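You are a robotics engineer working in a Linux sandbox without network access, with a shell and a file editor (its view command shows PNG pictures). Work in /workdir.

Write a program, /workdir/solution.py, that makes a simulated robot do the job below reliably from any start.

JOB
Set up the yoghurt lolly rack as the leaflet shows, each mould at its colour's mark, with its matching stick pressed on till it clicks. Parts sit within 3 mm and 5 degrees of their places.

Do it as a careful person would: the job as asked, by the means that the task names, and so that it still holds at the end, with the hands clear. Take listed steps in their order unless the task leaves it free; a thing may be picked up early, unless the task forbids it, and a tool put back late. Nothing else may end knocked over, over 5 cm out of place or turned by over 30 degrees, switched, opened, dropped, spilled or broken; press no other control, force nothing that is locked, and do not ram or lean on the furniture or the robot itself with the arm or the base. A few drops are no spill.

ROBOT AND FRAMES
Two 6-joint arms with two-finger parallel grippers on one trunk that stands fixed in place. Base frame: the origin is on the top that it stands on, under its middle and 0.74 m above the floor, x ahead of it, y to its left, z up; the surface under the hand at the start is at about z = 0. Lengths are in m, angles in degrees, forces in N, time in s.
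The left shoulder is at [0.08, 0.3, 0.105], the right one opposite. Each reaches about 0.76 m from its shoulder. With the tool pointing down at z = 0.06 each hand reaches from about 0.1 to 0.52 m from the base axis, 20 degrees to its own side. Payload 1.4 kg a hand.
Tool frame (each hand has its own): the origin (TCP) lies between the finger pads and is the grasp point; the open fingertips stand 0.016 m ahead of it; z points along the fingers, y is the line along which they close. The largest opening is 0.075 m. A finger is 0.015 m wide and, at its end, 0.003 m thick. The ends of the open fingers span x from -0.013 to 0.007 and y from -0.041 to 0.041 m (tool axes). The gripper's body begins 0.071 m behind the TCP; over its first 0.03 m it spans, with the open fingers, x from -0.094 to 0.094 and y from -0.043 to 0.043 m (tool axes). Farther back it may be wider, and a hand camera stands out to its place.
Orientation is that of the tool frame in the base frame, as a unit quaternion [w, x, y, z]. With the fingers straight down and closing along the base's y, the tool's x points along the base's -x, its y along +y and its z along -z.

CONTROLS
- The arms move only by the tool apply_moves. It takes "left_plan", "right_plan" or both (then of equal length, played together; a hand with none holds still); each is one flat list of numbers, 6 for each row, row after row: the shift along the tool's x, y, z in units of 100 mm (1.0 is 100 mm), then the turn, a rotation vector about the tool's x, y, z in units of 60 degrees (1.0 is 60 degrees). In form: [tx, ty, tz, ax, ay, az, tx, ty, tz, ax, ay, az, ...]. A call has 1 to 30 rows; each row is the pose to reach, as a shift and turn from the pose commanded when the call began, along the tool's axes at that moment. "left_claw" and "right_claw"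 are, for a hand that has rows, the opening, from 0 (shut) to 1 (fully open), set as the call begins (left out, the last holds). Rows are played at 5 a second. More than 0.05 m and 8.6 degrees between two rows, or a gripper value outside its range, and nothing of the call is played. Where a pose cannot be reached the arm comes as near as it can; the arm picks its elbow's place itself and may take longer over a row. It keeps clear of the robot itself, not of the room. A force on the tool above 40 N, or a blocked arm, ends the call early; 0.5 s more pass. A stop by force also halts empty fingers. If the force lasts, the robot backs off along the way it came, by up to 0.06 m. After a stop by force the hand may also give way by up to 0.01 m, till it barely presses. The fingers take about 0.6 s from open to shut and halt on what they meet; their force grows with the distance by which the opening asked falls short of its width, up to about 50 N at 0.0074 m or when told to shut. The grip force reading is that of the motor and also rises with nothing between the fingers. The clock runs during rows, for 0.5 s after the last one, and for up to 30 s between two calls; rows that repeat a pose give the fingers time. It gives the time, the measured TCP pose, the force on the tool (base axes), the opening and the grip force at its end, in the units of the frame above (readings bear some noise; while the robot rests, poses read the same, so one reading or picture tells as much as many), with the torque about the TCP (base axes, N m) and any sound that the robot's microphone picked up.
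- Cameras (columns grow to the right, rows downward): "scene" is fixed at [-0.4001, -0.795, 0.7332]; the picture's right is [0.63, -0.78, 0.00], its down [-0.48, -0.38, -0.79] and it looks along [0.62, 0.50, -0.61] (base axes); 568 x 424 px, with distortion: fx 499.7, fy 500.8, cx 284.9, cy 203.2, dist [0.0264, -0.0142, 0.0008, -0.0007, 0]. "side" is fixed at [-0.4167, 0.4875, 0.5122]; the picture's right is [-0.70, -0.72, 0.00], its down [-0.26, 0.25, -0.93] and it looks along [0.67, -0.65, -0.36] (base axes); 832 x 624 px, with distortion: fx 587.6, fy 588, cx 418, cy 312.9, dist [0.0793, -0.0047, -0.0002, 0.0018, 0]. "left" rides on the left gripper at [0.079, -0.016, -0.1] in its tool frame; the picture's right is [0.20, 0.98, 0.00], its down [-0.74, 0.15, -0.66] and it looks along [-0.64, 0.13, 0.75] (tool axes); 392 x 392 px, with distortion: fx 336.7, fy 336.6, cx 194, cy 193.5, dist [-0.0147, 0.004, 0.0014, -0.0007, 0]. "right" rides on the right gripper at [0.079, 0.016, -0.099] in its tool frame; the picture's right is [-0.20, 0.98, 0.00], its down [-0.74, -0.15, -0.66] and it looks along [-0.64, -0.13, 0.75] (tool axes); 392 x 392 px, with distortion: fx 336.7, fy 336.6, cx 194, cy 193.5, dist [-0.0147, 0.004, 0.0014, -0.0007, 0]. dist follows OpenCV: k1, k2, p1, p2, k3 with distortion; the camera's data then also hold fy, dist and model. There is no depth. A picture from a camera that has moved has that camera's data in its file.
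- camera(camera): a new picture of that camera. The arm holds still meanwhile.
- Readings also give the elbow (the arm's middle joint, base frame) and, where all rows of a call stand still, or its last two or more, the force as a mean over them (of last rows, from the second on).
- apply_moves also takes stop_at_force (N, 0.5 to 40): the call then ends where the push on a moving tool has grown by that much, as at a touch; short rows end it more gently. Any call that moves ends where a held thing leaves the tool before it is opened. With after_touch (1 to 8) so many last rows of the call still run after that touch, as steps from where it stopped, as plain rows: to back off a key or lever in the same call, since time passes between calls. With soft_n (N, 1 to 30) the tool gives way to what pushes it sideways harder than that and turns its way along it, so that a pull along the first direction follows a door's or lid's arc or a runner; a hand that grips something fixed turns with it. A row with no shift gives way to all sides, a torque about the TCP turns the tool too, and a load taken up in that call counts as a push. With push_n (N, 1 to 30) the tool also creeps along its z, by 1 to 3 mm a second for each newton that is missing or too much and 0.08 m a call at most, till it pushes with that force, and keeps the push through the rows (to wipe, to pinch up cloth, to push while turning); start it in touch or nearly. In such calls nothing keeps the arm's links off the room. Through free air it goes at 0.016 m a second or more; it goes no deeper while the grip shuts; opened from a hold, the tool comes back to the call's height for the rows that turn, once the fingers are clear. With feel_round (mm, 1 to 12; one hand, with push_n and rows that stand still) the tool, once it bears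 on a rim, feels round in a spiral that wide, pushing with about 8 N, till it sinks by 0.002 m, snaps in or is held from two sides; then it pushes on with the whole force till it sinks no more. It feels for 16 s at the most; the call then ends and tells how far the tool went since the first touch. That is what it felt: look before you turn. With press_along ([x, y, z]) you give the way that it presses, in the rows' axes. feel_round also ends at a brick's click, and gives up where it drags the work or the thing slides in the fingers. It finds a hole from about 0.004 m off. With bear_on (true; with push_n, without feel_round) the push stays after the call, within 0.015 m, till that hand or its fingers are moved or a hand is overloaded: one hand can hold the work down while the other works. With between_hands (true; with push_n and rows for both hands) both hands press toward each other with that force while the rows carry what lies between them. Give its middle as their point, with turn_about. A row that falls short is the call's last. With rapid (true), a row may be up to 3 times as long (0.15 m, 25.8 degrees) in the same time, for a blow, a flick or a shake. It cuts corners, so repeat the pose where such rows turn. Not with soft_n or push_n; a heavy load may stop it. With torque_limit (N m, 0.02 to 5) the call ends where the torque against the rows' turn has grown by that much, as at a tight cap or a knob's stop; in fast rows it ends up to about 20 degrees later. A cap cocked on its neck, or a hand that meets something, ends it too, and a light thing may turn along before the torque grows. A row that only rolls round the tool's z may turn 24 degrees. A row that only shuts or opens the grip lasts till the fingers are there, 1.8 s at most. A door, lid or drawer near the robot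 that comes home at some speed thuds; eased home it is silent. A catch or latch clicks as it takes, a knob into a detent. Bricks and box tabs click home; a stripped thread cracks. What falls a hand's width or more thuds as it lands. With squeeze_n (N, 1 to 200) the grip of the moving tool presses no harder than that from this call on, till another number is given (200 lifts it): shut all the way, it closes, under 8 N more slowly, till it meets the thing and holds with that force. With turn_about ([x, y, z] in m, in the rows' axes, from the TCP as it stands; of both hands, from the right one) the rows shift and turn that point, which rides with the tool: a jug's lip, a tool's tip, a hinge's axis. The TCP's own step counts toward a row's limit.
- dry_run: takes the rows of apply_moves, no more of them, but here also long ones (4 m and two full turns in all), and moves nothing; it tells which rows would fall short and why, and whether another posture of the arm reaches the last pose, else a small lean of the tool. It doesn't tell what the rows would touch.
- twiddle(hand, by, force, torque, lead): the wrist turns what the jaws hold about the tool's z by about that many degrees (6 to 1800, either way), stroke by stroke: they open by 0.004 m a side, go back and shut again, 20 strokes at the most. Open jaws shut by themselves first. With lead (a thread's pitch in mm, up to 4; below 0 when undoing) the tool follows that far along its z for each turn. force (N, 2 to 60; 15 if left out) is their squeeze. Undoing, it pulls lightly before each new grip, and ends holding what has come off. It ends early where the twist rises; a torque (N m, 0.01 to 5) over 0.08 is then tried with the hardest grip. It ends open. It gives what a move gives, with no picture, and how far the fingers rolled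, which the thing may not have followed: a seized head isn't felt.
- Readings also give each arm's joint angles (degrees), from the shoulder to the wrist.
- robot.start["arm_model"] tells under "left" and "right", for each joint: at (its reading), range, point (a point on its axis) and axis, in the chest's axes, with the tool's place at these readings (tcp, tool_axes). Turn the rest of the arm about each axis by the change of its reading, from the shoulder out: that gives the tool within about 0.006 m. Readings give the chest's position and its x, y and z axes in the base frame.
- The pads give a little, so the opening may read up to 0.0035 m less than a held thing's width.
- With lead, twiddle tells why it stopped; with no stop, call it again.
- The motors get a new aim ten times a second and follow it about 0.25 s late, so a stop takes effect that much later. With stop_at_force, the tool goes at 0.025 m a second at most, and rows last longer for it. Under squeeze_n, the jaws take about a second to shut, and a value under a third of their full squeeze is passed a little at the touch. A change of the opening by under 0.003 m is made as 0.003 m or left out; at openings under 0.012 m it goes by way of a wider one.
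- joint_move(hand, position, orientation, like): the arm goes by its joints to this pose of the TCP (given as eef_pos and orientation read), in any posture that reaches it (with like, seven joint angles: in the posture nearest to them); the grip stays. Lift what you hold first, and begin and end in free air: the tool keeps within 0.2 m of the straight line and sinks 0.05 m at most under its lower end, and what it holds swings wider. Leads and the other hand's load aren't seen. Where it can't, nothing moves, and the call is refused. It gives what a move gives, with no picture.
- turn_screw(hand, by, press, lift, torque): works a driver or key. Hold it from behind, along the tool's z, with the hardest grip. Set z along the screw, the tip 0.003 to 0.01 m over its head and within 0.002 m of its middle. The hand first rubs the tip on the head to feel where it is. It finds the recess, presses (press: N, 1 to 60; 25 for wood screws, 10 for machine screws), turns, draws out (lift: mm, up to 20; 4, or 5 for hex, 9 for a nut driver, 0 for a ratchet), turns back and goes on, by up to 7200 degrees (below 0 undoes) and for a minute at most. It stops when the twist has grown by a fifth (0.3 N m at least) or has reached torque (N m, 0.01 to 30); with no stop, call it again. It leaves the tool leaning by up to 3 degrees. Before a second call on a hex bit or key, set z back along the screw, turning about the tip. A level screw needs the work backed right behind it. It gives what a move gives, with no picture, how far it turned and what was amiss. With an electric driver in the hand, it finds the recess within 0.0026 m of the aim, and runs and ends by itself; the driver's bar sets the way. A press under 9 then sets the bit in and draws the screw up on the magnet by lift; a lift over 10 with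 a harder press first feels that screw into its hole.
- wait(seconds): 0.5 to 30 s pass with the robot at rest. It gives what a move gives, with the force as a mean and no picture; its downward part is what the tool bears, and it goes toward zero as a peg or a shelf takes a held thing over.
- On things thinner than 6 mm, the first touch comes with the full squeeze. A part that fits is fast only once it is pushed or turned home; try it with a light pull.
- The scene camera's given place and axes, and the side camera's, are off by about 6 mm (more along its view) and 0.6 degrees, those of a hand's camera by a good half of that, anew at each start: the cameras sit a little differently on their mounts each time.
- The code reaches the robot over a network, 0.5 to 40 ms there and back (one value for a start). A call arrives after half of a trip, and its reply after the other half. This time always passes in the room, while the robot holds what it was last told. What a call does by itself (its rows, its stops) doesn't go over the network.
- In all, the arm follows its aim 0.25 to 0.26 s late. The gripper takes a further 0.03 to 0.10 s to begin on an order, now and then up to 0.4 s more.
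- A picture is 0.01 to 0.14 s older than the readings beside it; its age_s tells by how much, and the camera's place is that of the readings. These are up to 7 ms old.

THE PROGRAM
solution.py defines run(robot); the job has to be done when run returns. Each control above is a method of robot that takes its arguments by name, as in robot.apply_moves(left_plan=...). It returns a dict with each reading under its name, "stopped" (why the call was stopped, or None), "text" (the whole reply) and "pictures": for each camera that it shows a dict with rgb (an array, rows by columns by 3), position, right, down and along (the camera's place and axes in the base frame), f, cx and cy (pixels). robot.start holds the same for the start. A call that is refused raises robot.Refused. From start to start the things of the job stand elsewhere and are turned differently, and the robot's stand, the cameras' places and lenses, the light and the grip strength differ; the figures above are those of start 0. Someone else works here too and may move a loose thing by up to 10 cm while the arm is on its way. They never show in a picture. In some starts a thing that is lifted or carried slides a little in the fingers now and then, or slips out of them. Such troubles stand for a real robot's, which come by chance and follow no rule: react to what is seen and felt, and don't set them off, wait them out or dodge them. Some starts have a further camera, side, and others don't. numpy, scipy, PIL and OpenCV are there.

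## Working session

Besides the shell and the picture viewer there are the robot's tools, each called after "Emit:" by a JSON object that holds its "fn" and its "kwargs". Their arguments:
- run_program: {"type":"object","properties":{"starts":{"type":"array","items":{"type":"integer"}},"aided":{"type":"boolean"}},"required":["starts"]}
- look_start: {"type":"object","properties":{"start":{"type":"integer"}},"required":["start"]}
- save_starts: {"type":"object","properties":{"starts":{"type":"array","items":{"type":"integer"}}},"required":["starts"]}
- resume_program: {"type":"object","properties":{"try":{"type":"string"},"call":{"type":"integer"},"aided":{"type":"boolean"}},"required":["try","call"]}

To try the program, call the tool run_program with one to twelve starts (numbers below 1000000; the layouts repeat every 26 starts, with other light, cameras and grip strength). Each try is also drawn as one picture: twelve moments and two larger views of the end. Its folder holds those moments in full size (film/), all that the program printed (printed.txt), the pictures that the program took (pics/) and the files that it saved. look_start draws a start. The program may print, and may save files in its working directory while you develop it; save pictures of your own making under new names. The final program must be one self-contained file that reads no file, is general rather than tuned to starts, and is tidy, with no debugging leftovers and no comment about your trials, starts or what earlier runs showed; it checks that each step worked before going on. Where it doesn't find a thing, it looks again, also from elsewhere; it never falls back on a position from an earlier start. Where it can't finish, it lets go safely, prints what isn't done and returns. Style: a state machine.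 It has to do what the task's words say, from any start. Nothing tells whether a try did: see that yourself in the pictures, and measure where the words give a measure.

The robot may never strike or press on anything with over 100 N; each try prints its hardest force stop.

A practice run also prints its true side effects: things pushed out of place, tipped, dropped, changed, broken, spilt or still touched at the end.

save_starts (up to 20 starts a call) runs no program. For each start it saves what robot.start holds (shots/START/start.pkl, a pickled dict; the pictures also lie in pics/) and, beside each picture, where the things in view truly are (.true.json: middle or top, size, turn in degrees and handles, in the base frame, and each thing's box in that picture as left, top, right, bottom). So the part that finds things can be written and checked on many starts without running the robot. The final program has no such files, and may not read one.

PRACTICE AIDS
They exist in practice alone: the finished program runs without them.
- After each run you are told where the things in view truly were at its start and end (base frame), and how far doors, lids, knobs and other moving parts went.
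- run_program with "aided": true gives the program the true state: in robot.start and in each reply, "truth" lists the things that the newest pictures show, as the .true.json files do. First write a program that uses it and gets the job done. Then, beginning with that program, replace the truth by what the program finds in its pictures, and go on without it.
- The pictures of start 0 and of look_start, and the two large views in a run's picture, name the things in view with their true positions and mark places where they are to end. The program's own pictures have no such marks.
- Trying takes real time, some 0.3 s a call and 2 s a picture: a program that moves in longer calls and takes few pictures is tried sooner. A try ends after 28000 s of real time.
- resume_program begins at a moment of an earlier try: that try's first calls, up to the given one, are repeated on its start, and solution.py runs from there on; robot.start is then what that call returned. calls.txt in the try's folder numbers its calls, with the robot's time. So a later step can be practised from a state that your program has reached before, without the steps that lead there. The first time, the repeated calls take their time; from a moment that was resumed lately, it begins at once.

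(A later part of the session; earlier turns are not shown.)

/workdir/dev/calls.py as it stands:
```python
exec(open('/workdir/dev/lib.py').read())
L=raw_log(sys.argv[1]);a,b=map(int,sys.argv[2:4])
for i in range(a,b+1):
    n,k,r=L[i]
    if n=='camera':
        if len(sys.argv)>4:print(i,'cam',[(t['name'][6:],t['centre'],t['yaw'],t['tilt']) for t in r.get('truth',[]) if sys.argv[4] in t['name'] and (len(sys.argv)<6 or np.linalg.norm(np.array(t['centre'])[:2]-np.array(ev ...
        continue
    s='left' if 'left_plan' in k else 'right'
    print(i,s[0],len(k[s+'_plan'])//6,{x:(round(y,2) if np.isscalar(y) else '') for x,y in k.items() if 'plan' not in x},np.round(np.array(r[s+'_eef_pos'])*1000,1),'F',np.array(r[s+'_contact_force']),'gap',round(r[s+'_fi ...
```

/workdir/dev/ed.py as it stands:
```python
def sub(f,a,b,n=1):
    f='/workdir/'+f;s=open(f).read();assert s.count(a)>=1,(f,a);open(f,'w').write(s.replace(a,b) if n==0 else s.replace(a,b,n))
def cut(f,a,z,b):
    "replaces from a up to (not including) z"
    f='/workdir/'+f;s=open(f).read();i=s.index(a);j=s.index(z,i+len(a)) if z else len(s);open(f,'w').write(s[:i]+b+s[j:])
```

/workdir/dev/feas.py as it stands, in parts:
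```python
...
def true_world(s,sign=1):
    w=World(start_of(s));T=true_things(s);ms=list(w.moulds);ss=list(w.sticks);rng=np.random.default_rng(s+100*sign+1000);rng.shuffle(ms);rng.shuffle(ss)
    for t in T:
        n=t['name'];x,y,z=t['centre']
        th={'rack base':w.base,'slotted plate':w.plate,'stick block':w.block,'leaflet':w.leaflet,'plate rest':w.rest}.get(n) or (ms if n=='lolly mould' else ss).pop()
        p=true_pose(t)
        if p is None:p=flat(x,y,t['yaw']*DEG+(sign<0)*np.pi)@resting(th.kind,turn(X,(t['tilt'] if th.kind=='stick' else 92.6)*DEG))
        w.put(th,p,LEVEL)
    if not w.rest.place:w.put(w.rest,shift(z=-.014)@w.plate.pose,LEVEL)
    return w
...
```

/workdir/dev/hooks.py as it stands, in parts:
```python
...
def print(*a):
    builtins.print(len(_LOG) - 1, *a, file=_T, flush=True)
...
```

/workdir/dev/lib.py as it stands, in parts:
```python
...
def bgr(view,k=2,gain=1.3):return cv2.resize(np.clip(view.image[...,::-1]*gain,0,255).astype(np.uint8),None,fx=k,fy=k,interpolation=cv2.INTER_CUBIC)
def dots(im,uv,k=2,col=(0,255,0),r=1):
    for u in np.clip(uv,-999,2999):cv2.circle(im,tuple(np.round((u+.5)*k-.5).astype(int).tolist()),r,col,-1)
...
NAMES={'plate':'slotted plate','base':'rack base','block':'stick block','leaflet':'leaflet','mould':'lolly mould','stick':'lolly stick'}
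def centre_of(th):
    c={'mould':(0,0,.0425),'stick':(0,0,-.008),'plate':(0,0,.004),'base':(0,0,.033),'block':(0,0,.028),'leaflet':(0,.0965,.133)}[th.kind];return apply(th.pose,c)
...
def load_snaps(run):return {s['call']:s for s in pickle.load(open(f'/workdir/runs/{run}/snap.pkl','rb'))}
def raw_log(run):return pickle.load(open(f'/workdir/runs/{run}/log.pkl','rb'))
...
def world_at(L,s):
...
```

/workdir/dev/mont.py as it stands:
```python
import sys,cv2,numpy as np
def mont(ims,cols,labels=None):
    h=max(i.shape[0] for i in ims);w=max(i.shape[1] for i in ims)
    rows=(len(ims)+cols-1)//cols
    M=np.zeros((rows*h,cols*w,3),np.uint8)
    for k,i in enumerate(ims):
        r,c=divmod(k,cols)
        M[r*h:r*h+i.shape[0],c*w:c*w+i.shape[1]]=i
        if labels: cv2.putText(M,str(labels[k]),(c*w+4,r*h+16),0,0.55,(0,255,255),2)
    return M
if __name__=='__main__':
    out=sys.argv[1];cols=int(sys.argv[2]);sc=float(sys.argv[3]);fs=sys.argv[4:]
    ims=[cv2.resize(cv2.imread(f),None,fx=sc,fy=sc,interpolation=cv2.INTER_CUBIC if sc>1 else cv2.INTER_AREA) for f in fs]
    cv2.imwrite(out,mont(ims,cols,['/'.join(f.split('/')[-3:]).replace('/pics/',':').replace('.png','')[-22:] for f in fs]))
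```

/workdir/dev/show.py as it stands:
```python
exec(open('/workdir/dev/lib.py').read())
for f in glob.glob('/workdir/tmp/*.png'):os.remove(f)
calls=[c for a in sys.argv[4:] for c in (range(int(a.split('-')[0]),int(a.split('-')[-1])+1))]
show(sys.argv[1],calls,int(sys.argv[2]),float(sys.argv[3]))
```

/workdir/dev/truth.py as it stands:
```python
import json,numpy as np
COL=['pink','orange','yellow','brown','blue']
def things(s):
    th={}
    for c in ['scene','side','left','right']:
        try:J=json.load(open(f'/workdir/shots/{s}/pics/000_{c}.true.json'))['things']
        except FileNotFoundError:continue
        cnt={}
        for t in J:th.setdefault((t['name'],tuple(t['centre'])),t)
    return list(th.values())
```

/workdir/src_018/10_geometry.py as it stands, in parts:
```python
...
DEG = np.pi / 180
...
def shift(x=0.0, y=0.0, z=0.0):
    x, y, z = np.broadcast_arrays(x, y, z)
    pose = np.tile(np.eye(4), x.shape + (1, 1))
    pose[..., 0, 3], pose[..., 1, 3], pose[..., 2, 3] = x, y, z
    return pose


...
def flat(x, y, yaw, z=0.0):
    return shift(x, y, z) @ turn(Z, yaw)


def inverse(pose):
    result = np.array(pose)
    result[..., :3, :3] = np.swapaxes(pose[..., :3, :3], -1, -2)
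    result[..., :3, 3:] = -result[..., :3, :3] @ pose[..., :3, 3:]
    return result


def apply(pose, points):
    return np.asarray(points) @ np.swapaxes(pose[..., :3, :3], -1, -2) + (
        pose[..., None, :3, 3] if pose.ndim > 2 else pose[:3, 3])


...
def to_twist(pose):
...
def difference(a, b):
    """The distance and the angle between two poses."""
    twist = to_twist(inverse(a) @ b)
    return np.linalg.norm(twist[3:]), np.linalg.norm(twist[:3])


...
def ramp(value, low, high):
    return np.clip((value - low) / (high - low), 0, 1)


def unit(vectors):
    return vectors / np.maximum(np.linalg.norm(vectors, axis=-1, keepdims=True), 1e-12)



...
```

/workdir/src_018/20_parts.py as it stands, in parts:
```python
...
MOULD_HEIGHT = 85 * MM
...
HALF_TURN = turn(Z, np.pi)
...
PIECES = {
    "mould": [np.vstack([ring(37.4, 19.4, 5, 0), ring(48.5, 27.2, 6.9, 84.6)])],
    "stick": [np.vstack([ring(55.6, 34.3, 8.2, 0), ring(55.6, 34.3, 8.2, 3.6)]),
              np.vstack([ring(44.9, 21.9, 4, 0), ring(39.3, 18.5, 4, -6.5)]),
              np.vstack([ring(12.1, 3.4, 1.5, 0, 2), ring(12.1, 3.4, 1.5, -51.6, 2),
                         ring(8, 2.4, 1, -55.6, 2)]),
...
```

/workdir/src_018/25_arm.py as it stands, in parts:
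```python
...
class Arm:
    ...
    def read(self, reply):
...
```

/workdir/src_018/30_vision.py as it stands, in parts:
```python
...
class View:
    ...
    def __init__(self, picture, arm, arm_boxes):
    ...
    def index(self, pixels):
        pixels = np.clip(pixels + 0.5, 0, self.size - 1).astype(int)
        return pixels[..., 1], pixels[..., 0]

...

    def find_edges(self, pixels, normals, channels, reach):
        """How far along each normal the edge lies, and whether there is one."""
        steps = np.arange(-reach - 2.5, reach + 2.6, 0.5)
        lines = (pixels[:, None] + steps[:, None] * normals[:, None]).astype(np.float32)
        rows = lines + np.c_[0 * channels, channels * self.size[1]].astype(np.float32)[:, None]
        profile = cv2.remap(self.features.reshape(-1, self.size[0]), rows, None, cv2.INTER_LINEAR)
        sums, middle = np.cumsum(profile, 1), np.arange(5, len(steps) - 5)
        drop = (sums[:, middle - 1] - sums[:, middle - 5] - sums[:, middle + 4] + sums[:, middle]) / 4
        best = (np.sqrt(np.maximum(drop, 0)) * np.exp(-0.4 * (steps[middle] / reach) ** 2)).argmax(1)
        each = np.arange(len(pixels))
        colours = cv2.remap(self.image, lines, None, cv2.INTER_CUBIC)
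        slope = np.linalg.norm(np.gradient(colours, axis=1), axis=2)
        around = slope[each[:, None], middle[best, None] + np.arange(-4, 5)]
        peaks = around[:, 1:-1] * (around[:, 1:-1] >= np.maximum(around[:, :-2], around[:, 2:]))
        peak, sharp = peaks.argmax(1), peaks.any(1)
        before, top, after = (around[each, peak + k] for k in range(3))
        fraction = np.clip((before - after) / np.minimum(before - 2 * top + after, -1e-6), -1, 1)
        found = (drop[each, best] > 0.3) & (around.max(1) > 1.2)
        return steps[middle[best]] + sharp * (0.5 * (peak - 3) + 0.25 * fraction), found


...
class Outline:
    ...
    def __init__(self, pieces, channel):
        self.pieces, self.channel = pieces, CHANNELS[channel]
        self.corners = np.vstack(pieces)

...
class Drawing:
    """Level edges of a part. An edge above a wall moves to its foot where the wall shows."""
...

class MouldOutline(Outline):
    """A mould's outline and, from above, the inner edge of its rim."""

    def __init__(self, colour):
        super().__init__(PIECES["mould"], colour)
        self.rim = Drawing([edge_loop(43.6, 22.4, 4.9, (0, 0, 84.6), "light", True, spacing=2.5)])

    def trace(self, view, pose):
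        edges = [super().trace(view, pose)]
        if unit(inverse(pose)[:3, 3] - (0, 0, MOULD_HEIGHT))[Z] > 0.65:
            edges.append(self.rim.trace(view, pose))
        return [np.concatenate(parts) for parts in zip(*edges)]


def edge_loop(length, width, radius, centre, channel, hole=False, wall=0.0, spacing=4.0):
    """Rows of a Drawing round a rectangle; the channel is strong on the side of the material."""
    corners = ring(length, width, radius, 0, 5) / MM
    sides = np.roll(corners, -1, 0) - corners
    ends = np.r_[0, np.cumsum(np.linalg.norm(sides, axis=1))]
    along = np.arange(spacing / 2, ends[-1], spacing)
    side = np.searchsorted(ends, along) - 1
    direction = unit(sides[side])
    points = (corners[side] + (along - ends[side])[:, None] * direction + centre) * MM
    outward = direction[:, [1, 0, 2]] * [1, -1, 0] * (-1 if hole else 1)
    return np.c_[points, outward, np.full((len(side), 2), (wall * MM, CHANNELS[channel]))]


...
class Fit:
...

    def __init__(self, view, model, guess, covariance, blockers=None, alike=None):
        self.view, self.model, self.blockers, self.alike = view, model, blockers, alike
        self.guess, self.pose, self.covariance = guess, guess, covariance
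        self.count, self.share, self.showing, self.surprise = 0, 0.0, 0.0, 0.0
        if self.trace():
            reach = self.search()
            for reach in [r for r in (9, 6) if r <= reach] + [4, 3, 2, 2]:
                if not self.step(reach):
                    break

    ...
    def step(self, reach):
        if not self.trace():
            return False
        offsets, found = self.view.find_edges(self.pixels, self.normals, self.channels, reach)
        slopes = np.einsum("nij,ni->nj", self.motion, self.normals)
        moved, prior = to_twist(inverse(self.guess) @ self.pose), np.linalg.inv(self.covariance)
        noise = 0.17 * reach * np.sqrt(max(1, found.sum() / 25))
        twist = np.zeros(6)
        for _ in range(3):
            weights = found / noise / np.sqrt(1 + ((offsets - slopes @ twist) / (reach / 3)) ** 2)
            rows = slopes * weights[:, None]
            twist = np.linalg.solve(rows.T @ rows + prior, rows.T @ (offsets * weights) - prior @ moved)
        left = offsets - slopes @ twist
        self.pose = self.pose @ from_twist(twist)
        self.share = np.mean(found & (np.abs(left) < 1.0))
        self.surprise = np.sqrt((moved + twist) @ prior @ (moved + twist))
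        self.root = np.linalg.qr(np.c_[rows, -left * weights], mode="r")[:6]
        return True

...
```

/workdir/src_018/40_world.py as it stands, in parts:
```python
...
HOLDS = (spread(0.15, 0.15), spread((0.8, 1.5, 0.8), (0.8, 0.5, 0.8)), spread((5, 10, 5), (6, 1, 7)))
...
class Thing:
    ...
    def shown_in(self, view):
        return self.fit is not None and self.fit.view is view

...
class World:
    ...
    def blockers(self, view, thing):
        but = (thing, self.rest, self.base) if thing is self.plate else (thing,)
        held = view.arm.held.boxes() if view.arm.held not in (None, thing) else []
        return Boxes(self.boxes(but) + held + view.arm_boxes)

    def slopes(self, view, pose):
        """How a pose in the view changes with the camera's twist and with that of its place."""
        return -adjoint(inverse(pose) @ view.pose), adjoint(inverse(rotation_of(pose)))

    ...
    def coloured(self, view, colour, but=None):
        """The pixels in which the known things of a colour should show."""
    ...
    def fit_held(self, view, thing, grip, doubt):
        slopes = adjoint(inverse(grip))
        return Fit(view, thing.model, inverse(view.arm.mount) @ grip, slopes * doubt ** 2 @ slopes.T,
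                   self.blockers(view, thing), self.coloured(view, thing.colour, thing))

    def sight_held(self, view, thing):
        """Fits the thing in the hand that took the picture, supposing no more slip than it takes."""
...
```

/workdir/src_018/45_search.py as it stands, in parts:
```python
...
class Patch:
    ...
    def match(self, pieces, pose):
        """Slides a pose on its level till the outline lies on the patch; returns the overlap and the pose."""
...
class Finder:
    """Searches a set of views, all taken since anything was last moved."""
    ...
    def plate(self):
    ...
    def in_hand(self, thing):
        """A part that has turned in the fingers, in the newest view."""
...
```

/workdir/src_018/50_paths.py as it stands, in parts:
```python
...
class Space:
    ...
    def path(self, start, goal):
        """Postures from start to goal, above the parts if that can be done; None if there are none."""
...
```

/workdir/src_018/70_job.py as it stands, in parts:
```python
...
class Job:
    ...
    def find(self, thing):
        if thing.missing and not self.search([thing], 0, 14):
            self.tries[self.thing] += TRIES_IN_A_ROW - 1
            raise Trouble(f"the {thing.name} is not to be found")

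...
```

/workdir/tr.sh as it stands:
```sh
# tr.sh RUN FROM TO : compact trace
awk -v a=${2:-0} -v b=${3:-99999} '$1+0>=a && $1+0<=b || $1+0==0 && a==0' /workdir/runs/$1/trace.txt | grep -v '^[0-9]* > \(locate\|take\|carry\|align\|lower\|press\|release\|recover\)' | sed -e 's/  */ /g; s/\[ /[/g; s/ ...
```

```bash
cd /workdir && sh tr.sh 018_start12 168 400 | grep -v "^[0-9]* > \| press \|first look"; sh tr.sh 018_start12 614 725 | grep -v "^[0-9]* > \| press \|first look";  python dev/calls.py 018_start12 621 626 | cut -c1-150; python - <<'E'
exec(open('/workdir/dev/lib.py').read())
L=raw_log('018_start12')
for i in (393,625,639):
    t=L[i][2]['text'];print(i,t[t.find('chest axes'):][-330:].replace('\n',' '))
E
```

```text
168 yellowM rests [-0.2 0.3 -0.3 0 -1 -0.5] False True False
168 plan 1.5 right [-1 0 73.] [0.2 0 -1.] 26 skew 0 [0.23 -0.29 0.01]
177 brownM taken [-0.1 0.3 0.1 0.7 -0.7 0.2] gap 25.5 True
180 plan 1.7 right [-1 0 75.] [0.2 0 -1.] 26 skew 0 [0.23 -0.29 0.01]
187 align: the brownM did not go in
191 plan 4.9 right [-8 2 87.] [0.3 0 -0.9] 26 skew 0 [0.37 -0.38 0.]
208 brownM rests [0 0 0 0 0 0.] False False True
212 found brownM [0.338 -0.356 0.011] up 0.05 moved 42
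212 plan 9.0 right [0 9 20.] [0 -1 -0.2] 40 skew 0 [0.22 0.09 0.02]
220 brownM taken [-0.2 0.2 0.1 -0.4 -0.7 -1.1] gap 40.3 True
223 plan 8.3 right [-1 9 20.] [0 -1 -0.3] 40 skew 0 [0.22 0.08 0.02]
240 brownM rests [-5.3 1.4 0.2 0 -8.5 1.5] False False False
240 plan 5.7 left [0 5 81.] [0 -0.7 -0.7] 48 skew 0 [0.21 0.08 0.]
249 brownM taken [0 0.1 0.1 0.7 -0.7 -0.4] gap 46.8 True
252 plan 4.9 left [0 5 81.] [0 -0.7 -0.7] 48 skew 0 [0.21 0.08 0.]
274 brownM rests [0.9 1.7 3.3 3 -5.5 -1.2] False False False
274 plan 0.8 right [-1 0 73.] [0.3 0 -1.] 26 skew 0 [0.24 -0.35 0.01]
283 blueM taken [0 -0.1 -0.1 0 -1.1 0.] gap 25.7 True
286 plan 1.0 right [-1 0 74.] [0.3 0 -0.9] 26 skew 0 [0.24 -0.35 0.01]
300 blueM down [-0.2 0 -0.1 0.7 -0.5 -0.8]
305 blueM rests [-0.5 0.4 -0.5 -1.1 -0.1 1.] False True False
305 plan 1.4 right [1 0 73.] [-0.2 0 -1.] 26 skew 0 [0.23 -0.29 0.01]
313 brownM taken [-0.1 0 -0.1 0.3 0.7 -0.6] gap 25.2 True
316 plan 1.5 right [0 0 73.] [-0.2 0 -1.] 26 skew 0 [0.23 -0.28 0.01]
331 brownM down [0.1 0.5 -0.1 -0.2 0 1.4]
336 brownM rests [0.8 -2.2 -0.1 2.7 -0.5 -1.7] False True False
336 plan 4.4 right [0 5 30.] [0 -0.9 -0.4] 21 skew 0 [0.21 -0.16 0.09]
341 found orangeS [0.147 -0.555 0.018] up -0.39 moved 70
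341 reach: the orangeS is not where it was
344 plan 4.7 right [0 0 -35.] [0.1 0 1.] 3 skew 0 True
352 orangeS taken [0.4 0.1 0.1 1.3 -1 -0.8] gap 2.1 True
355 plan 4.0 left [1 0 27.] [-0.4 0 -0.9] 8 skew 0 [0.29 -0.06 0.21]
366 orangeS taken [0.1 -0.1 0 0.8 0.2 0.5] gap 7.0 True
371 plan 1.3 left [0 0 27.] [-0.4 0 -0.9] 8 skew 0 [0.21 -0.16 0.09]
373 carry: the left arm was stopped: stopped in row 8 (left hand): the held thing left the tool; the commanded pose is now the measured one
382 found orangeS [0.098 0.176 0.018] up -0.37 moved 345
382 plan 4.8 right [0 7 -22.] [0 -1 -0.2] 12 skew 0 True
393 take: the hand met something on its way to the orangeS
396 plan 7.0 right [0 7 -22.] [0 -1 -0.2] 12 skew 0 True
614 yellowS rests [0.4 -0.4 0.2 0.6 0 1.4] True True False
614 plan 5.7 left [0 11 3.] [0 -1 -0.1] 56 skew 0 [0.38 0.04 0.02]
625 take: the hand met something on its way to the orangeS
628 plan 6.0 right [0 7 -22.] [0 -1 -0.2] 12 skew 0 True
639 take: the hand met something on its way to the orangeS
642 plan 6.9 left [0 11 3.] [0 -1 -0.1] 56 skew 0 [0.17 0.08 0.02]
654 take: the hand met something on its way to the orangeS
657 plan 7.2 right [0 7 -22.] [0 -1 -0.2] 12 skew 0 True
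668 take: the hand met something on its way to the orangeS
671 plan 7.8 left [22 12 -1.] [-0.3 -1 0.] 10 skew 0 True
682 orangeS taken [-0.1 -0.2 0 -0.2 -0.4 0.4] gap 8.8 True
685 plan 4.5 right [0 -3 38.] [0 0.3 -1.] 21 skew 0 [0.25 0.01 0.23]
695 orangeS taken [0.1 -0.1 0.3 0.2 -0.4 -0.6] gap 20.8 True
700 plan 0.6 right [0 -3 37.] [0 0.3 -1.] 21 skew 0 [0.21 -0.16 0.09]
725 orangeS rests [0.2 -0.4 0.1 -0.2 0 1.8] True True False
621 l 5 {} [ 96.  159.4  68. ] F [-0.1 -0.4  0.5] gap 69.9  
622 l 5 {} [ 96.  159.4  68. ] F [ 0.9  0.6 -0.9] gap 69.9  
623 l 5 {} [ 96.  159.4  68. ] F [0.8 0.3 0.5] gap 69.9  
624 l 5 {} [ 96.  159.4  68. ] F [ 0.   0.5 -0.1] gap 69.9  
625 l 6 {'stop_at_force': 10} [ 96.  159.4  68. ] F [-0.2 -0.3  0.5] gap 69.9  
626 l 2 {'squeeze_n': 200, 'left_claw': 0.93} [ 96.  159.4  68. ] F [-0.1 -0.1 -0.3] gap 69.9  
393 chest axes: [[1.0, 0.0, 0.0], [0.0, 1.0, 0.0], [0.0, 0.0, 1.0]]
625 chest axes: [[1.0, 0.0, 0.0], [0.0, 1.0, 0.0], [0.0, 0.0, 1.0]]
639 chest axes: [[1.0, 0.0, 0.0], [0.0, 1.0, 0.0], [0.0, 0.0, 1.0]]
```

```bash
cd /workdir && python - <<'E'
exec(open('/workdir/dev/lib.py').read())
L=raw_log('018_start12')
import re
for i in (393,619,621,625,639):
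    n,k,r=L[i];t=r['text'];print(i,[l for l in t.splitlines() if not re.match(r'(left|right|time|chest)[\w ]*:',l)],r.get('left_joint angles'),r.get('right_joint angles'))
E
python dev/calls.py 018_start12 386 394 | cut -c1-150;python dev/calls.py 018_start12 180 192 mould '(0.24,-0.29)' | cut -c1-150; python dev/show.py 018_start12 5 1.0 180-212; cat dev/selfc2.py
```

```text
393 ["right hand out of reach, approached as far as the arm can: row 1 (row 1: the arm would meet the robot's body; short by 0.007 m and 1.0 degrees)", "right joints allow a turn about the tool's z of: [100.0, -20.0]"] [-25.1, -30.5, 0.0, 97.7, 78.5, 90.7, 0.6] [85.8, 22.3, 0.0, 95.8, 24.5, 94.3, 18.7]
619 ["left hand out of reach, approached as far as the arm can: row 4 (row 4: the arm would meet the robot's body; short by 0.011 m and 3.0 degrees)", "left joints allow a turn about the tool's z of: [20.0, -140.0]"] [91.9, 7.2, 0.0, 121.3, 77.8, 99.6, -16.5] [-24.5, -30.2, 0.0, 97.9, 78.1, 91.0, 0.4]
621 ["left hand out of reach, approached as far as the arm can: row 1 (row 1: the arm would meet the robot's body; short by 0.005 m and 0.0 degrees)", "left joints allow a turn about the tool's z of: [0.0, -140.0]"] [91.7, 7.2, 0.0, 121.4, 77.7, 99.6, -16.6] [-24.5, -30.2, 0.0, 97.9, 78.1, 91.0, 0.4]
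625 ["left hand out of reach, approached as far as the arm can: row 1 (row 1: the arm would meet the robot's body; short by 0.008 m and 0.0 degrees)", "left joints allow a turn about the tool's z of: [0.0, -140.0]"] [91.7, 7.2, 0.0, 121.4, 77.7, 99.6, -16.6] [-24.5, -30.2, 0.0, 97.9, 78.1, 91.0, 0.4]
639 ["right hand out of reach, approached as far as the arm can: row 1 (row 1: the arm would meet the robot's body; short by 0.007 m and 0.0 degrees)", "right joints allow a turn about the tool's z of: [0.0, -20.0]"] [-25.4, -29.9, 0.0, 97.7, 78.2, 89.9, -0.2] [87.5, 22.8, 0.0, 94.3, 26.6, 98.6, 19.0]
387 r 7 {} [ 93.8 176.7  69.9] F [0.6 0.3 0.3] gap 26.3  
389 r 4 {} [ 93.8 176.7  69.9] F [-0.5 -0.2  0.6] gap 26.3  
390 r 4 {} [ 93.8 176.7  69.9] F [ 0.1 -0.4  0.1] gap 26.3  
391 r 4 {} [ 93.8 176.7  69.9] F [-0.5  0.4  0.9] gap 26.3  
392 r 4 {} [ 93.8 176.7  69.9] F [-0.3  0.7  1.5] gap 26.3  
393 r 6 {'stop_at_force': 10} [ 93.8 176.7  69.9] F [ 0.2 -0.2  0.5] gap 26.3  
394 r 2 {'squeeze_n': 200, 'right_claw': 0.35} [ 93.8 176.7  69.9] F [-1.   0.4  0.4] gap 26.3  
180 cam []
181 r 30 {} [ 253.1 -240.   214.6] F [0.9 0.9 0.6] gap 25.5  
182 r 7 {} [ 234.1 -280.6  189. ] F [ 1.2  0.1 -1.3] gap 25.5  
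183 cam [('mould', [0.238, -0.276, 0.159], 99.0, 18)]
184 r 6 {} [ 232.7 -276.5  137.7] F [-0.2  0.   0.6] gap 25.5  
185 cam [('mould', [0.229, -0.273, 0.108], 97.0, 2)]
186 r 2 {} [ 231.9 -275.6  137.9] F [-1.  -0.4 -0.4] gap 25.5  
187 r 7 {'stop_at_force': 10} [ 230.7 -277.4  129.2] F [-1.1 -0.5 -0.5] gap 25.5 stopped in row 3  
188 r 2 {'squeeze_n': 20, 'right_claw': 0.0} [ 230.7 -276.6  129. ] F [-0.5  0.4  0.7] gap 25.5  
189 r 3 {} [ 231.4 -276.   138.5] F [-0.9 -0.4 -0.6] gap 25.5  
190 r 6 {} [ 231.8 -276.7  193. ] F [ 1.1 -1.1 -0.4] gap 25.5  
191 cam [('mould', [0.234, -0.267, 0.167], 102.0, 22)]
192 r 9 {} [ 382.8 -359.8  194.9] F [-1.6  0.1 -1.3] gap 25.5  
exec(open('/workdir/dev/lib.py').read())
import re
def parts(a,q,gap):
    F=a.chain(q,LINKS);out={}
    groups={'fore':(2,LINK_BALLS[1][1][3:]),'wrist':LINK_BALLS[2],'body':LINK_BALLS[3],'cam':a.bodies(gap)[-2],'fing':a.bodies(gap)[-1]}
    for n,(link,b) in groups.items():
        P=apply(F[link],b[:,:3]);x,y,z=np.moveaxis(apply(inverse(F[1]),P),-1,0)
        if link>2:out[n+'-upper']=(np.sqrt(x*x+y*y+(z-np.clip(z,0,UPPER_ARM))**2)-b[:,3]).min()
        x,y,z=np.moveaxis(apply(inverse(a.foot),P),-1,0);out[n+'-foot']=(np.sqrt(x*x+y*y+(z-np.clip(z,0,.07))**2)-b[:,3]).min()
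        out[n+'-stand']=(Boxes(STAND).distances(P)-b[:,3]).min()
        out[n+'-FOOT']=(Boxes([(a.foot@p,h,r) for p,h,r in FOOT]).distances(P)-b[:,3]).min()
    return out
if __name__=='__main__':
  for run in sys.argv[1:]:
    L=raw_log(run);w=World(L[0][2]);last=None
    for i,(n,k,r) in enumerate(L):
        if n!='apply_moves':continue
        a=w.arms['right_plan' in k];a.read(r)
        m=re.search(r'\(row (\d+): ([^;]*); short by ([\d.]+) m and ([\d.]+)',r['text'])
        if m and (last is None or np.abs(last-a.q).max()>.05):
            last=a.q;P=parts(a,a.q,a.gap);o=w.other(a)
            print(run,i,a.side[0],m[2][-22:],m[3],(a.q/DEG).round(0),'gap%d'%(a.gap*1000),{k:round(v*1000) for k,v in sorted(P.items(),key=lambda kv:kv[1]-{'upper':.045,'foot':.075,'stand':.02,'FOOT':.01}[kv[0].split('-')[1]])[:4]},'other %d'%(1000*a.distances(a.q[None],o,o.q[None])[0]))
```

View /workdir/tmp/a.png

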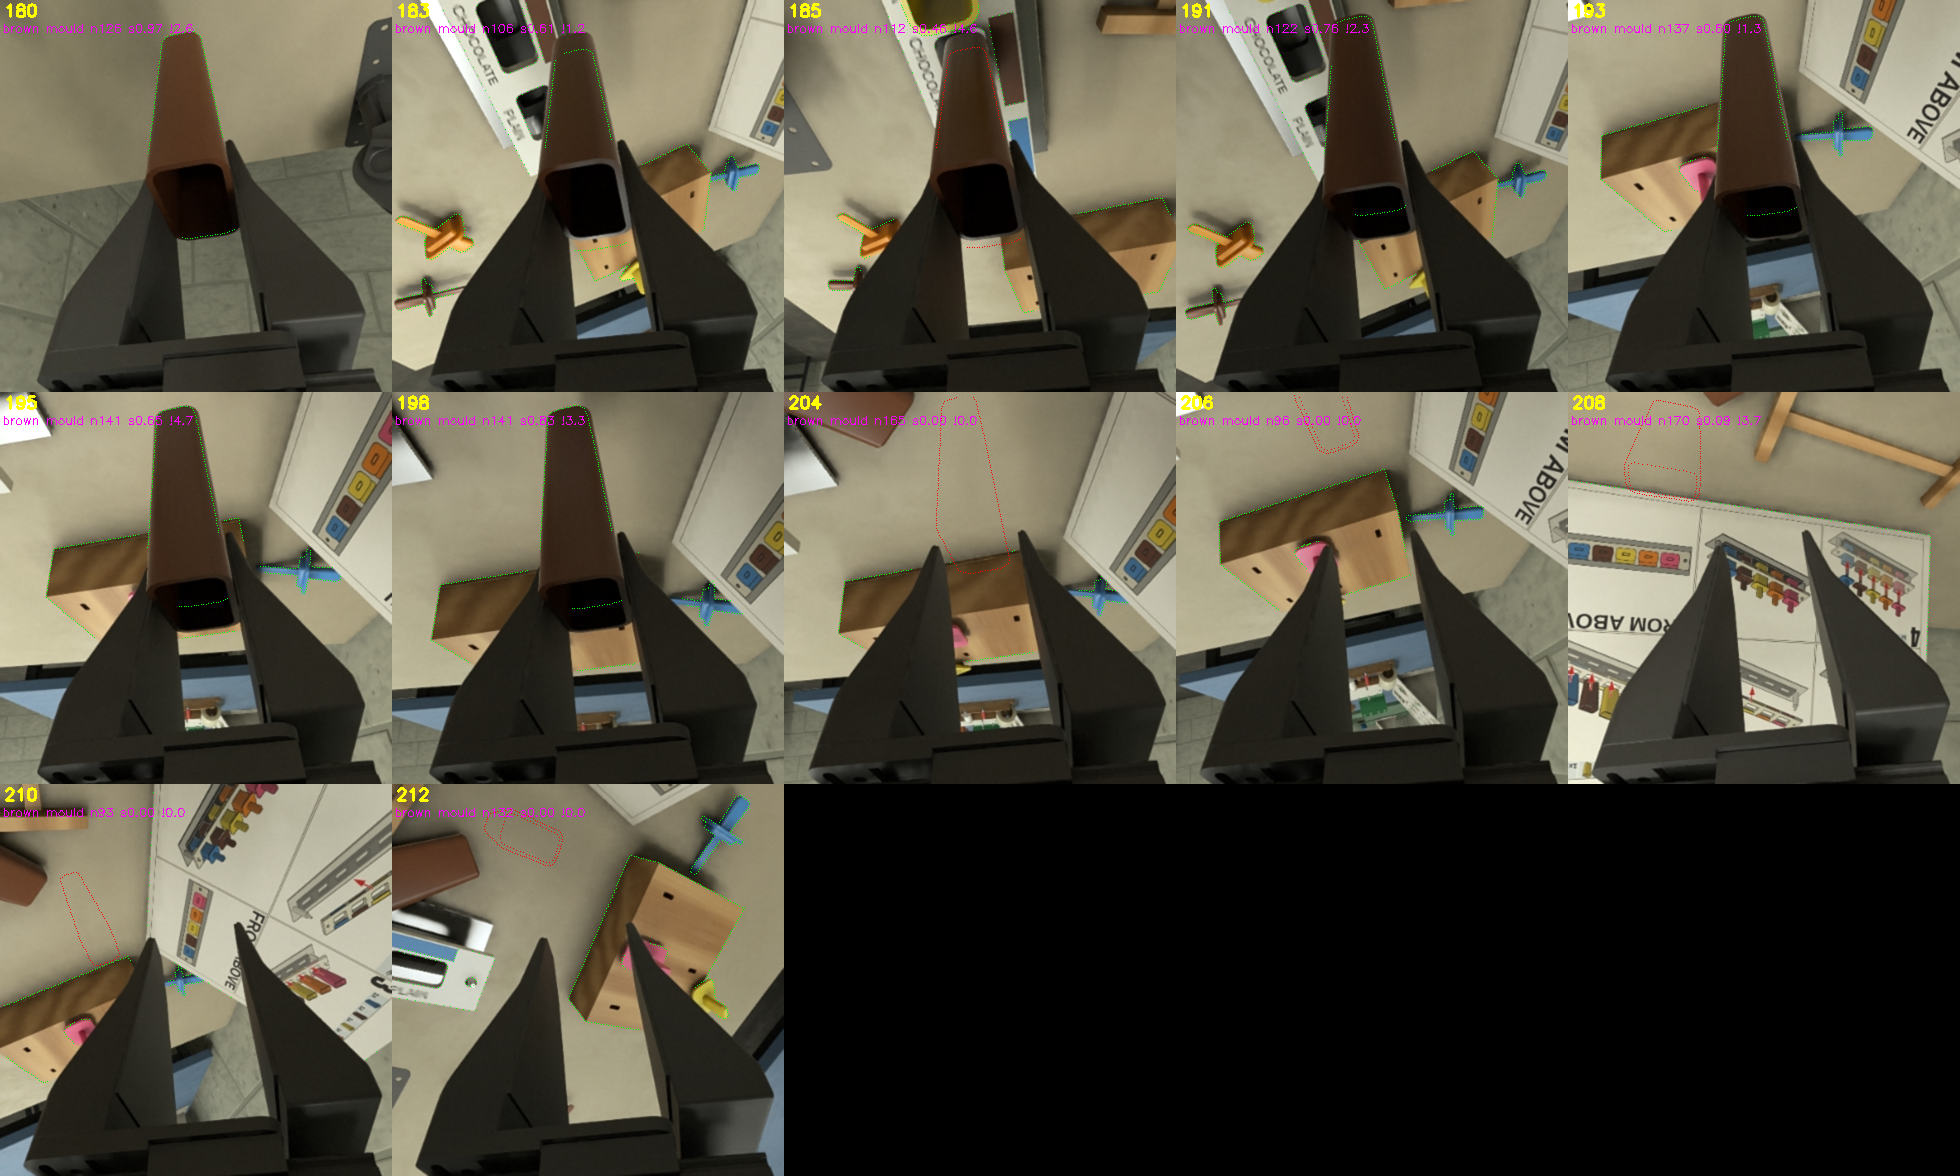

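```bash
cd /workdir && cat > dev/held.py <<'E'
exec(open('/workdir/dev/lib.py').read())
from multiprocessing import Pool
def one(run):
    L=raw_log(run);S=load_snaps(run);out=[];prev=None
    for c,s in S.items():
        h=[n for n,d in s['things'].items() if d['held'] and ' ' in n]
        if not h or s['gap']<.0015:prev=None;continue
        w,v=world_at(L,s);th=[t for t in w.things if t.name==h[0]][0];T=L[c][2].get('truth')
        if not T:continue
        old=th.grip
        if prev and prev[0]==(h[0],s['side']):th.grip,th.fit=prev[1:]
        before=th.grip;f=w.sight_held(v,th);srch=False
        if (th.lost or not th.fit) if 'old' in sys.argv else not th.shown_in(v):Finder(w,[v]).in_hand(th);srch=True
        prev=((h[0],s['side']),th.grip,th.fit)
        # common shift, from the things at rest
        d=[]
        for o in w.things:
            if o.place and not o.lost and o.kind not in('rest','leaflet'):
                ce=centre_of(o);ts=[np.array(t['centre']) for t in T if t['name']==NAMES[o.kind]]
                if ts:
                    t=min(ts,key=lambda t:np.linalg.norm(t-ce))
                    if np.linalg.norm(t-ce)<.03:d.append((np.linalg.norm(ce-th.pose[:3,3]),t-ce))
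        if len(d)<2 or min(d,key=lambda x:x[0])[0]>.2:continue
        sh=np.median([x[1] for x in sorted(d,key=lambda x:x[0])[:3]],0)*[1,1,0]
        pose=v.pose@inverse(v.arm.mount)@th.grip;ce=apply(pose,(0,0,.0425 if th.kind=='mould' else -.008))+sh
        ts=[t for t in T if t['name']==NAMES[th.kind]]
        if not ts:continue
        t=min(ts,key=lambda t:np.linalg.norm(ce-t['centre']));e=np.linalg.norm(ce-t['centre'])*1000
        if e>60:continue
        out.append((run,c,th.name,e,np.degrees(np.arccos(np.clip(pose[2,2],-1,1)))-t['tilt'],th.fit.share if th.shown_in(v) else 0,srch,difference(before,th.grip)[0]*1000))
    return out
if __name__=='__main__':
    runs=[os.path.basename(d) for d in sorted(glob.glob('/workdir/runs/01[689]_start*'))]
    R=[r for o in Pool(2).map(one,runs,1) for r in o];pickle.dump(R,open('/workdir/tmp/held_%s.pkl'%sys.argv[1],'wb'))
    for kind in('mould','stick'):
        A=np.array([r[3:] for r in R if kind in r[2]],float);print(kind,len(A),'err',np.percentile(A[:,0],[50,90,97]).round(1),'>4mm',(A[:,0]>4).sum(),'tilt',np.percentile(np.abs(A[:,1]),[50,90,97]).round(1),'>3',(np.abs(A[:,1])>3).sum(),'share',np.percentile(A[:,2],[3,10,50]).round(2),'searches',A[:,3].sum(),'jumps',(A[:,4]>1.5).sum())
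    bad={}
    for r in R:
        if r[3]>4.5 or abs(r[4])>3.5:bad.setdefault((r[0],r[2]),[]).append('%d:%.0f/%.0f'%(r[1],r[3],r[4]))
    for k,v in bad.items():print(*k,' '.join(v[:7]))
E
time python dev/held.py old
```

```text
mould 528 err [2.4 6.2 9.9] >4mm 132 tilt [0.4 1.8 3.6] >3 23 share [0.   0.58 0.89] searches 0.0 jumps 58
stick 395 err [2.1 4.2 7. ] >4mm 42 tilt [0.4 0.9 1.6] >3 3 share [0.64 0.76 0.93] searches 2.0 jumps 4
016_start15 brown mould 168:7/-0 170:5/0 178:5/0 184:5/-0
016_start15 blue mould 203:8/-2
016_start15 yellow stick 288:5/-1 290:5/-2
016_start15 blue stick 670:5/0
016_start2 blue mould 243:5/-6 245:5/-7 251:5/-3 253:5/-2
016_start6 blue mould 214:5/-1
016_start7 pink mould 116:10/-0 118:6/0 120:6/-0 123:6/0 129:6/-1 131:6/-1 137:7/1
016_start7 yellow mould 185:5/1
016_start7 brown mould 216:6/-0 218:5/0 228:5/0
016_start7 blue mould 247:6/-0 249:6/0 253:6/1 259:6/-0 261:6/-0 266:8/-4 268:7/-3
016_start7 orange stick 337:8/-0
016_start7 yellow stick 384:10/0
016_start7 blue stick 445:11/-0
016_start7 pink stick 513:10/-1
016_start7 brown stick 651:8/1
016_start9 pink mould 74:5/0
016_start9 brown mould 164:6/-1 167:5/2 169:5/-1 175:7/-0 181:8/-2 183:7/-2 189:8/-1
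016_start9 orange stick 365:8/-1 367:7/-1 371:7/-0 390:7/-1
016_start9 brown stick 429:6/0 431:6/0 433:6/0 435:6/0 462:7/-1
016_start9 yellow stick 522:5/-1
018_start0 pink mould 97:5/0 104:5/-0
018_start0 orange mould 132:7/0
018_start0 yellow mould 168:8/-0
018_start0 brown mould 201:5/1
018_start0 blue mould 239:6/0 241:6/1
018_start0 orange stick 271:11/1
018_start10 pink mould 211:5/-1 214:5/0 218:5/1 227:5/-0 229:5/-2 238:6/1
018_start10 orange mould 255:10/-1 260:5/2 263:22/-27 272:46/-4 274:45/-4 283:45/-5 285:46/-4
018_start10 brown mould 407:7/0 409:6/1
018_start10 blue mould 442:8/1 444:7/-1 450:7/-1 476:6/-0
018_start10 yellow stick 591:7/0
018_start10 brown stick 735:5/2
018_start12 orange mould 112:7/1
018_start12 brown mould 183:10/-0 185:8/-0 191:10/-2 193:13/1 195:10/-1 198:11/-1 257:11/3
018_start12 orange stick 355:6/-0 357:5/-0
018_start12 yellow stick 587:5/0
018_start13 pink mould 83:5/-0
018_start13 brown mould 216:7/7
018_start13 blue stick 436:7/3 439:5/2
018_start21 pink mould 114:9/-2 117:9/-2
018_start25 blue stick 474:5/-1 477:6/-0 479:5/-0 480:5/-0
018_start3 pink mould 72:5/-0
018_start3 brown mould 177:6/-0 196:6/-2 198:5/-2 207:6/-1 209:6/-2 218:6/-1 220:6/-1
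018_start3 brown stick 402:5/1 406:5/1
018_start3 blue stick 553:12/-2
018_start8 pink mould 149:5/3
018_start8 yellow mould 223:5/-3 234:5/-3 256:4/-4 258:3/-4
018_start8 blue mould 356:5/0
018_start8 yellow stick 469:5/-1
real	2m43.633s
user	4m57.288s
sys	0m2.121s
```

```bash
cd /workdir && python - <<'E'
exec(open('/workdir/dev/ed.py').read())
s=open('dev/held.py').read()
a=s.index("        # common shift");b=s.index("        ts=[t for t in T if t['name']==NAMES[th.kind]]\n        if not ts")
s=s[:a]+"""        for t in T:
            if t['name']=='slotted plate' and t['centre'][2]>.05:tp=flat(*t['centre'][:2],t['yaw']*DEG)
        if tp is None or difference(w.plate.pose,th.pose)[0]>.2:continue
        M=tp@inverse(shift(z=-w.plate.pose[2,3])@w.plate.pose)
        if M[0,0]<0:M=tp@HALF_TURN@inverse(shift(z=-w.plate.pose[2,3])@w.plate.pose)
        pose=M@v.pose@inverse(v.arm.mount)@th.grip;ce=apply(pose,(0,0,.0425 if th.kind=='mould' else -.008))
"""+s[b:]
s=s.replace("out=[];prev=None","out=[];prev=tp=None")
open('dev/held.py','w').write(s)
E
cp -r src src_pre19; python dev/held.py old > tmp/old.txt; cat tmp/old.txt
python - <<'E'
exec(open('/workdir/dev/ed.py').read())
f='src/30_vision.py'
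sub(f,'''    def find_edges(self, pixels, normals, channels, reach):
        """How far along each normal the edge lies, and whether there is one."""
''','''    def find_edges(self, pixels, normals, channels, reach, lenient):
        """How far along each normal the edge lies, and whether there is one; if lenient, any sharp one will do."""
''')
sub(f,'''        best = (np.sqrt(np.maximum(drop, 0)) * np.exp(-0.4 * (steps[middle] / reach) ** 2)).argmax(1)
        each = np.arange(len(pixels))
        colours = cv2.remap(self.image, lines, None, cv2.INTER_CUBIC)
        slope = np.linalg.norm(np.gradient(colours, axis=1), axis=2)
''','''        colours = cv2.remap(self.image, lines, None, cv2.INTER_CUBIC)
        slope = np.linalg.norm(np.gradient(colours, axis=1), axis=2)
        if lenient:
            drop = ramp(slope[:, middle], 0.5, 2) * np.maximum(drop, 0.35 * ramp(slope[:, middle], 1.5, 3))
        best = (np.sqrt(np.maximum(drop, 0)) * np.exp(-0.4 * (steps[middle] / reach) ** 2)).argmax(1)
        each = np.arange(len(pixels))
''')
sub(f,'''    def __init__(self, view, model, guess, covariance, blockers=None, alike=None):
        self.view, self.model, self.blockers, self.alike = view, model, blockers, alike
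''','''    def __init__(self, view, model, guess, covariance, blockers=None, alike=None, lenient=False):
        self.view, self.model, self.blockers, self.alike, self.lenient = view, model, blockers, alike, lenient
''')
sub(f,"self.normals, self.channels, reach)","self.normals, self.channels, reach, self.lenient)")
sub('src/40_world.py','''slopes * doubt ** 2 @ slopes.T,
                   self.blockers(view, thing), self.coloured(view, thing.colour, thing))''','''slopes * doubt ** 2 @ slopes.T,
                   self.blockers(view, thing), self.coloured(view, thing.colour, thing), bool(thing.colour))''')
E
python dev/held.py a
```

```text
mould 439 err [2.1 4.8 7.7] >4mm 69 tilt [0.6 1.9 3.6] >3 24 share [0.   0.53 0.88] searches 0.0 jumps 52
stick 278 err [2.7 3.8 5. ] >4mm 22 tilt [0.5 1.  1.7] >3 2 share [0.62 0.74 0.92] searches 1.0 jumps 2
016_start15 brown mould 170:6/-0 178:5/0 184:5/-0
016_start15 blue mould 203:8/-2
016_start15 brown stick 539:8/0
016_start15 orange stick 566:8/0 593:8/-1
016_start15 yellow stick 620:8/-1
016_start15 blue stick 646:8/-0
016_start2 blue mould 243:5/-6 245:4/-6
016_start7 blue mould 266:4/-4
016_start7 pink stick 517:5/-0
016_start9 brown mould 167:5/1 169:5/-1 175:7/-1 181:7/-2 183:7/-2 189:7/-2 191:7/-2
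018_start0 brown stick 445:5/0
018_start10 orange mould 263:22/-27 272:47/-5 274:46/-5 283:46/-5 285:47/-4 294:47/-3 296:46/-4
018_start10 brown mould 409:6/1 411:5/1 422:5/-2
018_start10 blue mould 474:5/-1
018_start10 brown stick 735:6/2
018_start12 brown mould 183:10/-0 185:8/-0 191:11/-2
018_start12 pink stick 557:5/-0 561:5/1
018_start16 brown mould 237:5/0
018_start16 blue stick 431:5/-0
018_start18 blue stick 345:2/-4 351:2/-4
018_start3 brown mould 196:5/-2 198:5/-2 207:5/-1 209:5/-2 218:5/-1 220:5/-2 229:5/-3
018_start8 yellow mould 223:5/-4 225:4/-4 234:5/-2 256:4/-4 258:3/-4
018_start8 brown mould 286:6/1 288:5/-1 293:5/-1
mould 439 err [2.  4.2 6.6] >4mm 49 tilt [0.6 1.8 3.3] >3 16 share [0.68 0.8  0.92] searches 1.0 jumps 43
stick 278 err [2.7 3.8 5. ] >4mm 21 tilt [0.5 1.  1.7] >3 2 share [0.86 0.9  0.97] searches 1.0 jumps 3
016_start15 brown mould 170:6/-0 178:5/1 184:5/-1
016_start15 blue mould 203:8/-4 205:8/0 225:5/2
016_start15 brown stick 539:8/-0
016_start15 orange stick 566:8/0 593:8/-1
016_start15 yellow stick 620:8/-1
016_start15 blue stick 646:8/-0
016_start2 blue mould 243:5/-6 245:4/-6
016_start7 blue mould 266:4/-4
016_start7 pink stick 517:5/-0
018_start0 brown stick 445:5/0
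018_start10 orange mould 272:20/2 274:20/2 283:20/-1 285:20/0 294:20/3 296:19/3 305:20/5
018_start10 brown mould 409:5/-1 411:5/1 422:5/-0
018_start10 blue mould 474:5/-1
018_start10 brown stick 735:6/2
018_start12 brown mould 191:9/-4
018_start12 pink stick 557:5/-0 561:5/0
018_start16 blue stick 431:5/-0
018_start18 blue stick 345:2/-4 351:2/-4
018_start8 yellow mould 223:5/-4 225:4/-4 234:5/-2 245:5/-0 247:6/-1 256:7/-6 258:6/-6
018_start8 brown mould 286:5/0
```

```bash
cd /workdir && python - <<'E'
exec(open('/workdir/dev/ed.py').read())
f='src/30_vision.py'
cut(f,'''class MouldOutline(Outline):''','''def edge_loop(''','''class MouldOutline(Outline):
    """A mould's outline and the inner edge of its rim, of which only the near side stands out at a slant."""

    def __init__(self, colour):
        super().__init__(PIECES["mould"], colour)
        self.rim = Drawing([edge_loop(43.6, 22.4, 4.9, (0, 0, 84.6), "light", True, spacing=2.5)])

    def trace(self, view, pose):
        eye = unit(inverse(pose)[:3, 3] - (0, 0, MOULD_HEIGHT))
        clear = (eye[Z] > 0.65) | (eye[Z] > 0.15) & (self.rim.outward @ eye < -0.2)
        return [np.concatenate([outer, inner[clear]])
                for outer, inner in zip(super().trace(view, pose), self.rim.trace(view, pose))]


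''')
E
python dev/held.py b
cat > dev/heldshow.py <<'E'
exec(open('/workdir/dev/lib.py').read())
ims=[]
for arg in sys.argv[1:]:
    run,cs=arg.split(':');cs=list(map(int,cs.split(',')));L=raw_log(run);S=load_snaps(run);prev=None
    for c,s in S.items():
        if not cs[0]-40<c<=cs[-1]:continue
        h=[n for n,d in s['things'].items() if d['held'] and ' ' in n]
        if not h:prev=None;continue
        w,v=world_at(L,s);th=[t for t in w.things if t.name==h[0]][0]
        if prev and prev[0]==(h[0],s['side']):th.grip,th.fit=prev[1:]
        g=th.grip;alts=[w.fit_held(v,th,g,d) for d in HOLDS];f=w.sight_held(v,th)
        if not th.shown_in(v):Finder(w,[v]).in_hand(th);f=th.fit if th.shown_in(v) else f
        prev=((h[0],s['side']),th.grip,th.fit)
        if c in cs:
            print(run,c,[(a.count,round(a.share,2),round(a.surprise,1)) for a in alts],(to_twist(inverse(g)@th.grip)*U).round(1),round(s['gap']*1000,1))
            im=bgr(v,1.3);o,found=v.find_edges(f.pixels,f.normals,f.channels,2,True);ok=found&(np.abs(o)<1);dots(im,f.pixels[ok],1.3);dots(im,f.pixels[~ok],1.3,(0,0,255));ims.append(im[:420,100:420])
cv2.imwrite('/workdir/tmp/a.png',mont(ims,6,list(range(len(ims)))))
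E
```

```text
mould 439 err [1.8 3.9 6.1] >4mm 40 tilt [0.6 1.5 3.3] >3 16 share [0.67 0.8  0.92] searches 4.0 jumps 58
stick 278 err [2.7 3.8 5. ] >4mm 21 tilt [0.5 1.  1.7] >3 2 share [0.86 0.9  0.97] searches 1.0 jumps 3
016_start15 brown mould 170:5/0
016_start15 brown stick 539:8/-0
016_start15 orange stick 566:8/0 593:8/-1
016_start15 yellow stick 620:8/-1
016_start15 blue stick 646:8/-0
016_start2 blue mould 243:5/-6 245:4/-6
016_start7 blue mould 266:5/-5
016_start7 pink stick 517:5/-0
016_start9 brown mould 199:6/0 205:7/2 207:7/2 213:7/-3
018_start0 brown stick 445:5/0
018_start10 orange mould 272:47/28 274:47/22 283:46/22 285:47/23 294:48/21 296:47/21 305:48/27
018_start10 blue mould 474:5/-1
018_start10 brown stick 735:6/2
018_start12 brown mould 191:9/-3
018_start12 pink stick 557:5/-0 561:5/0
018_start16 blue stick 431:5/-0
018_start18 blue mould 229:5/-1
018_start18 blue stick 345:2/-4 351:2/-4
018_start8 pink mould 130:5/1 138:5/-2 140:5/-0 149:5/-1
018_start8 brown mould 286:5/0
018_start8 blue mould 354:5/-0 356:5/0
```

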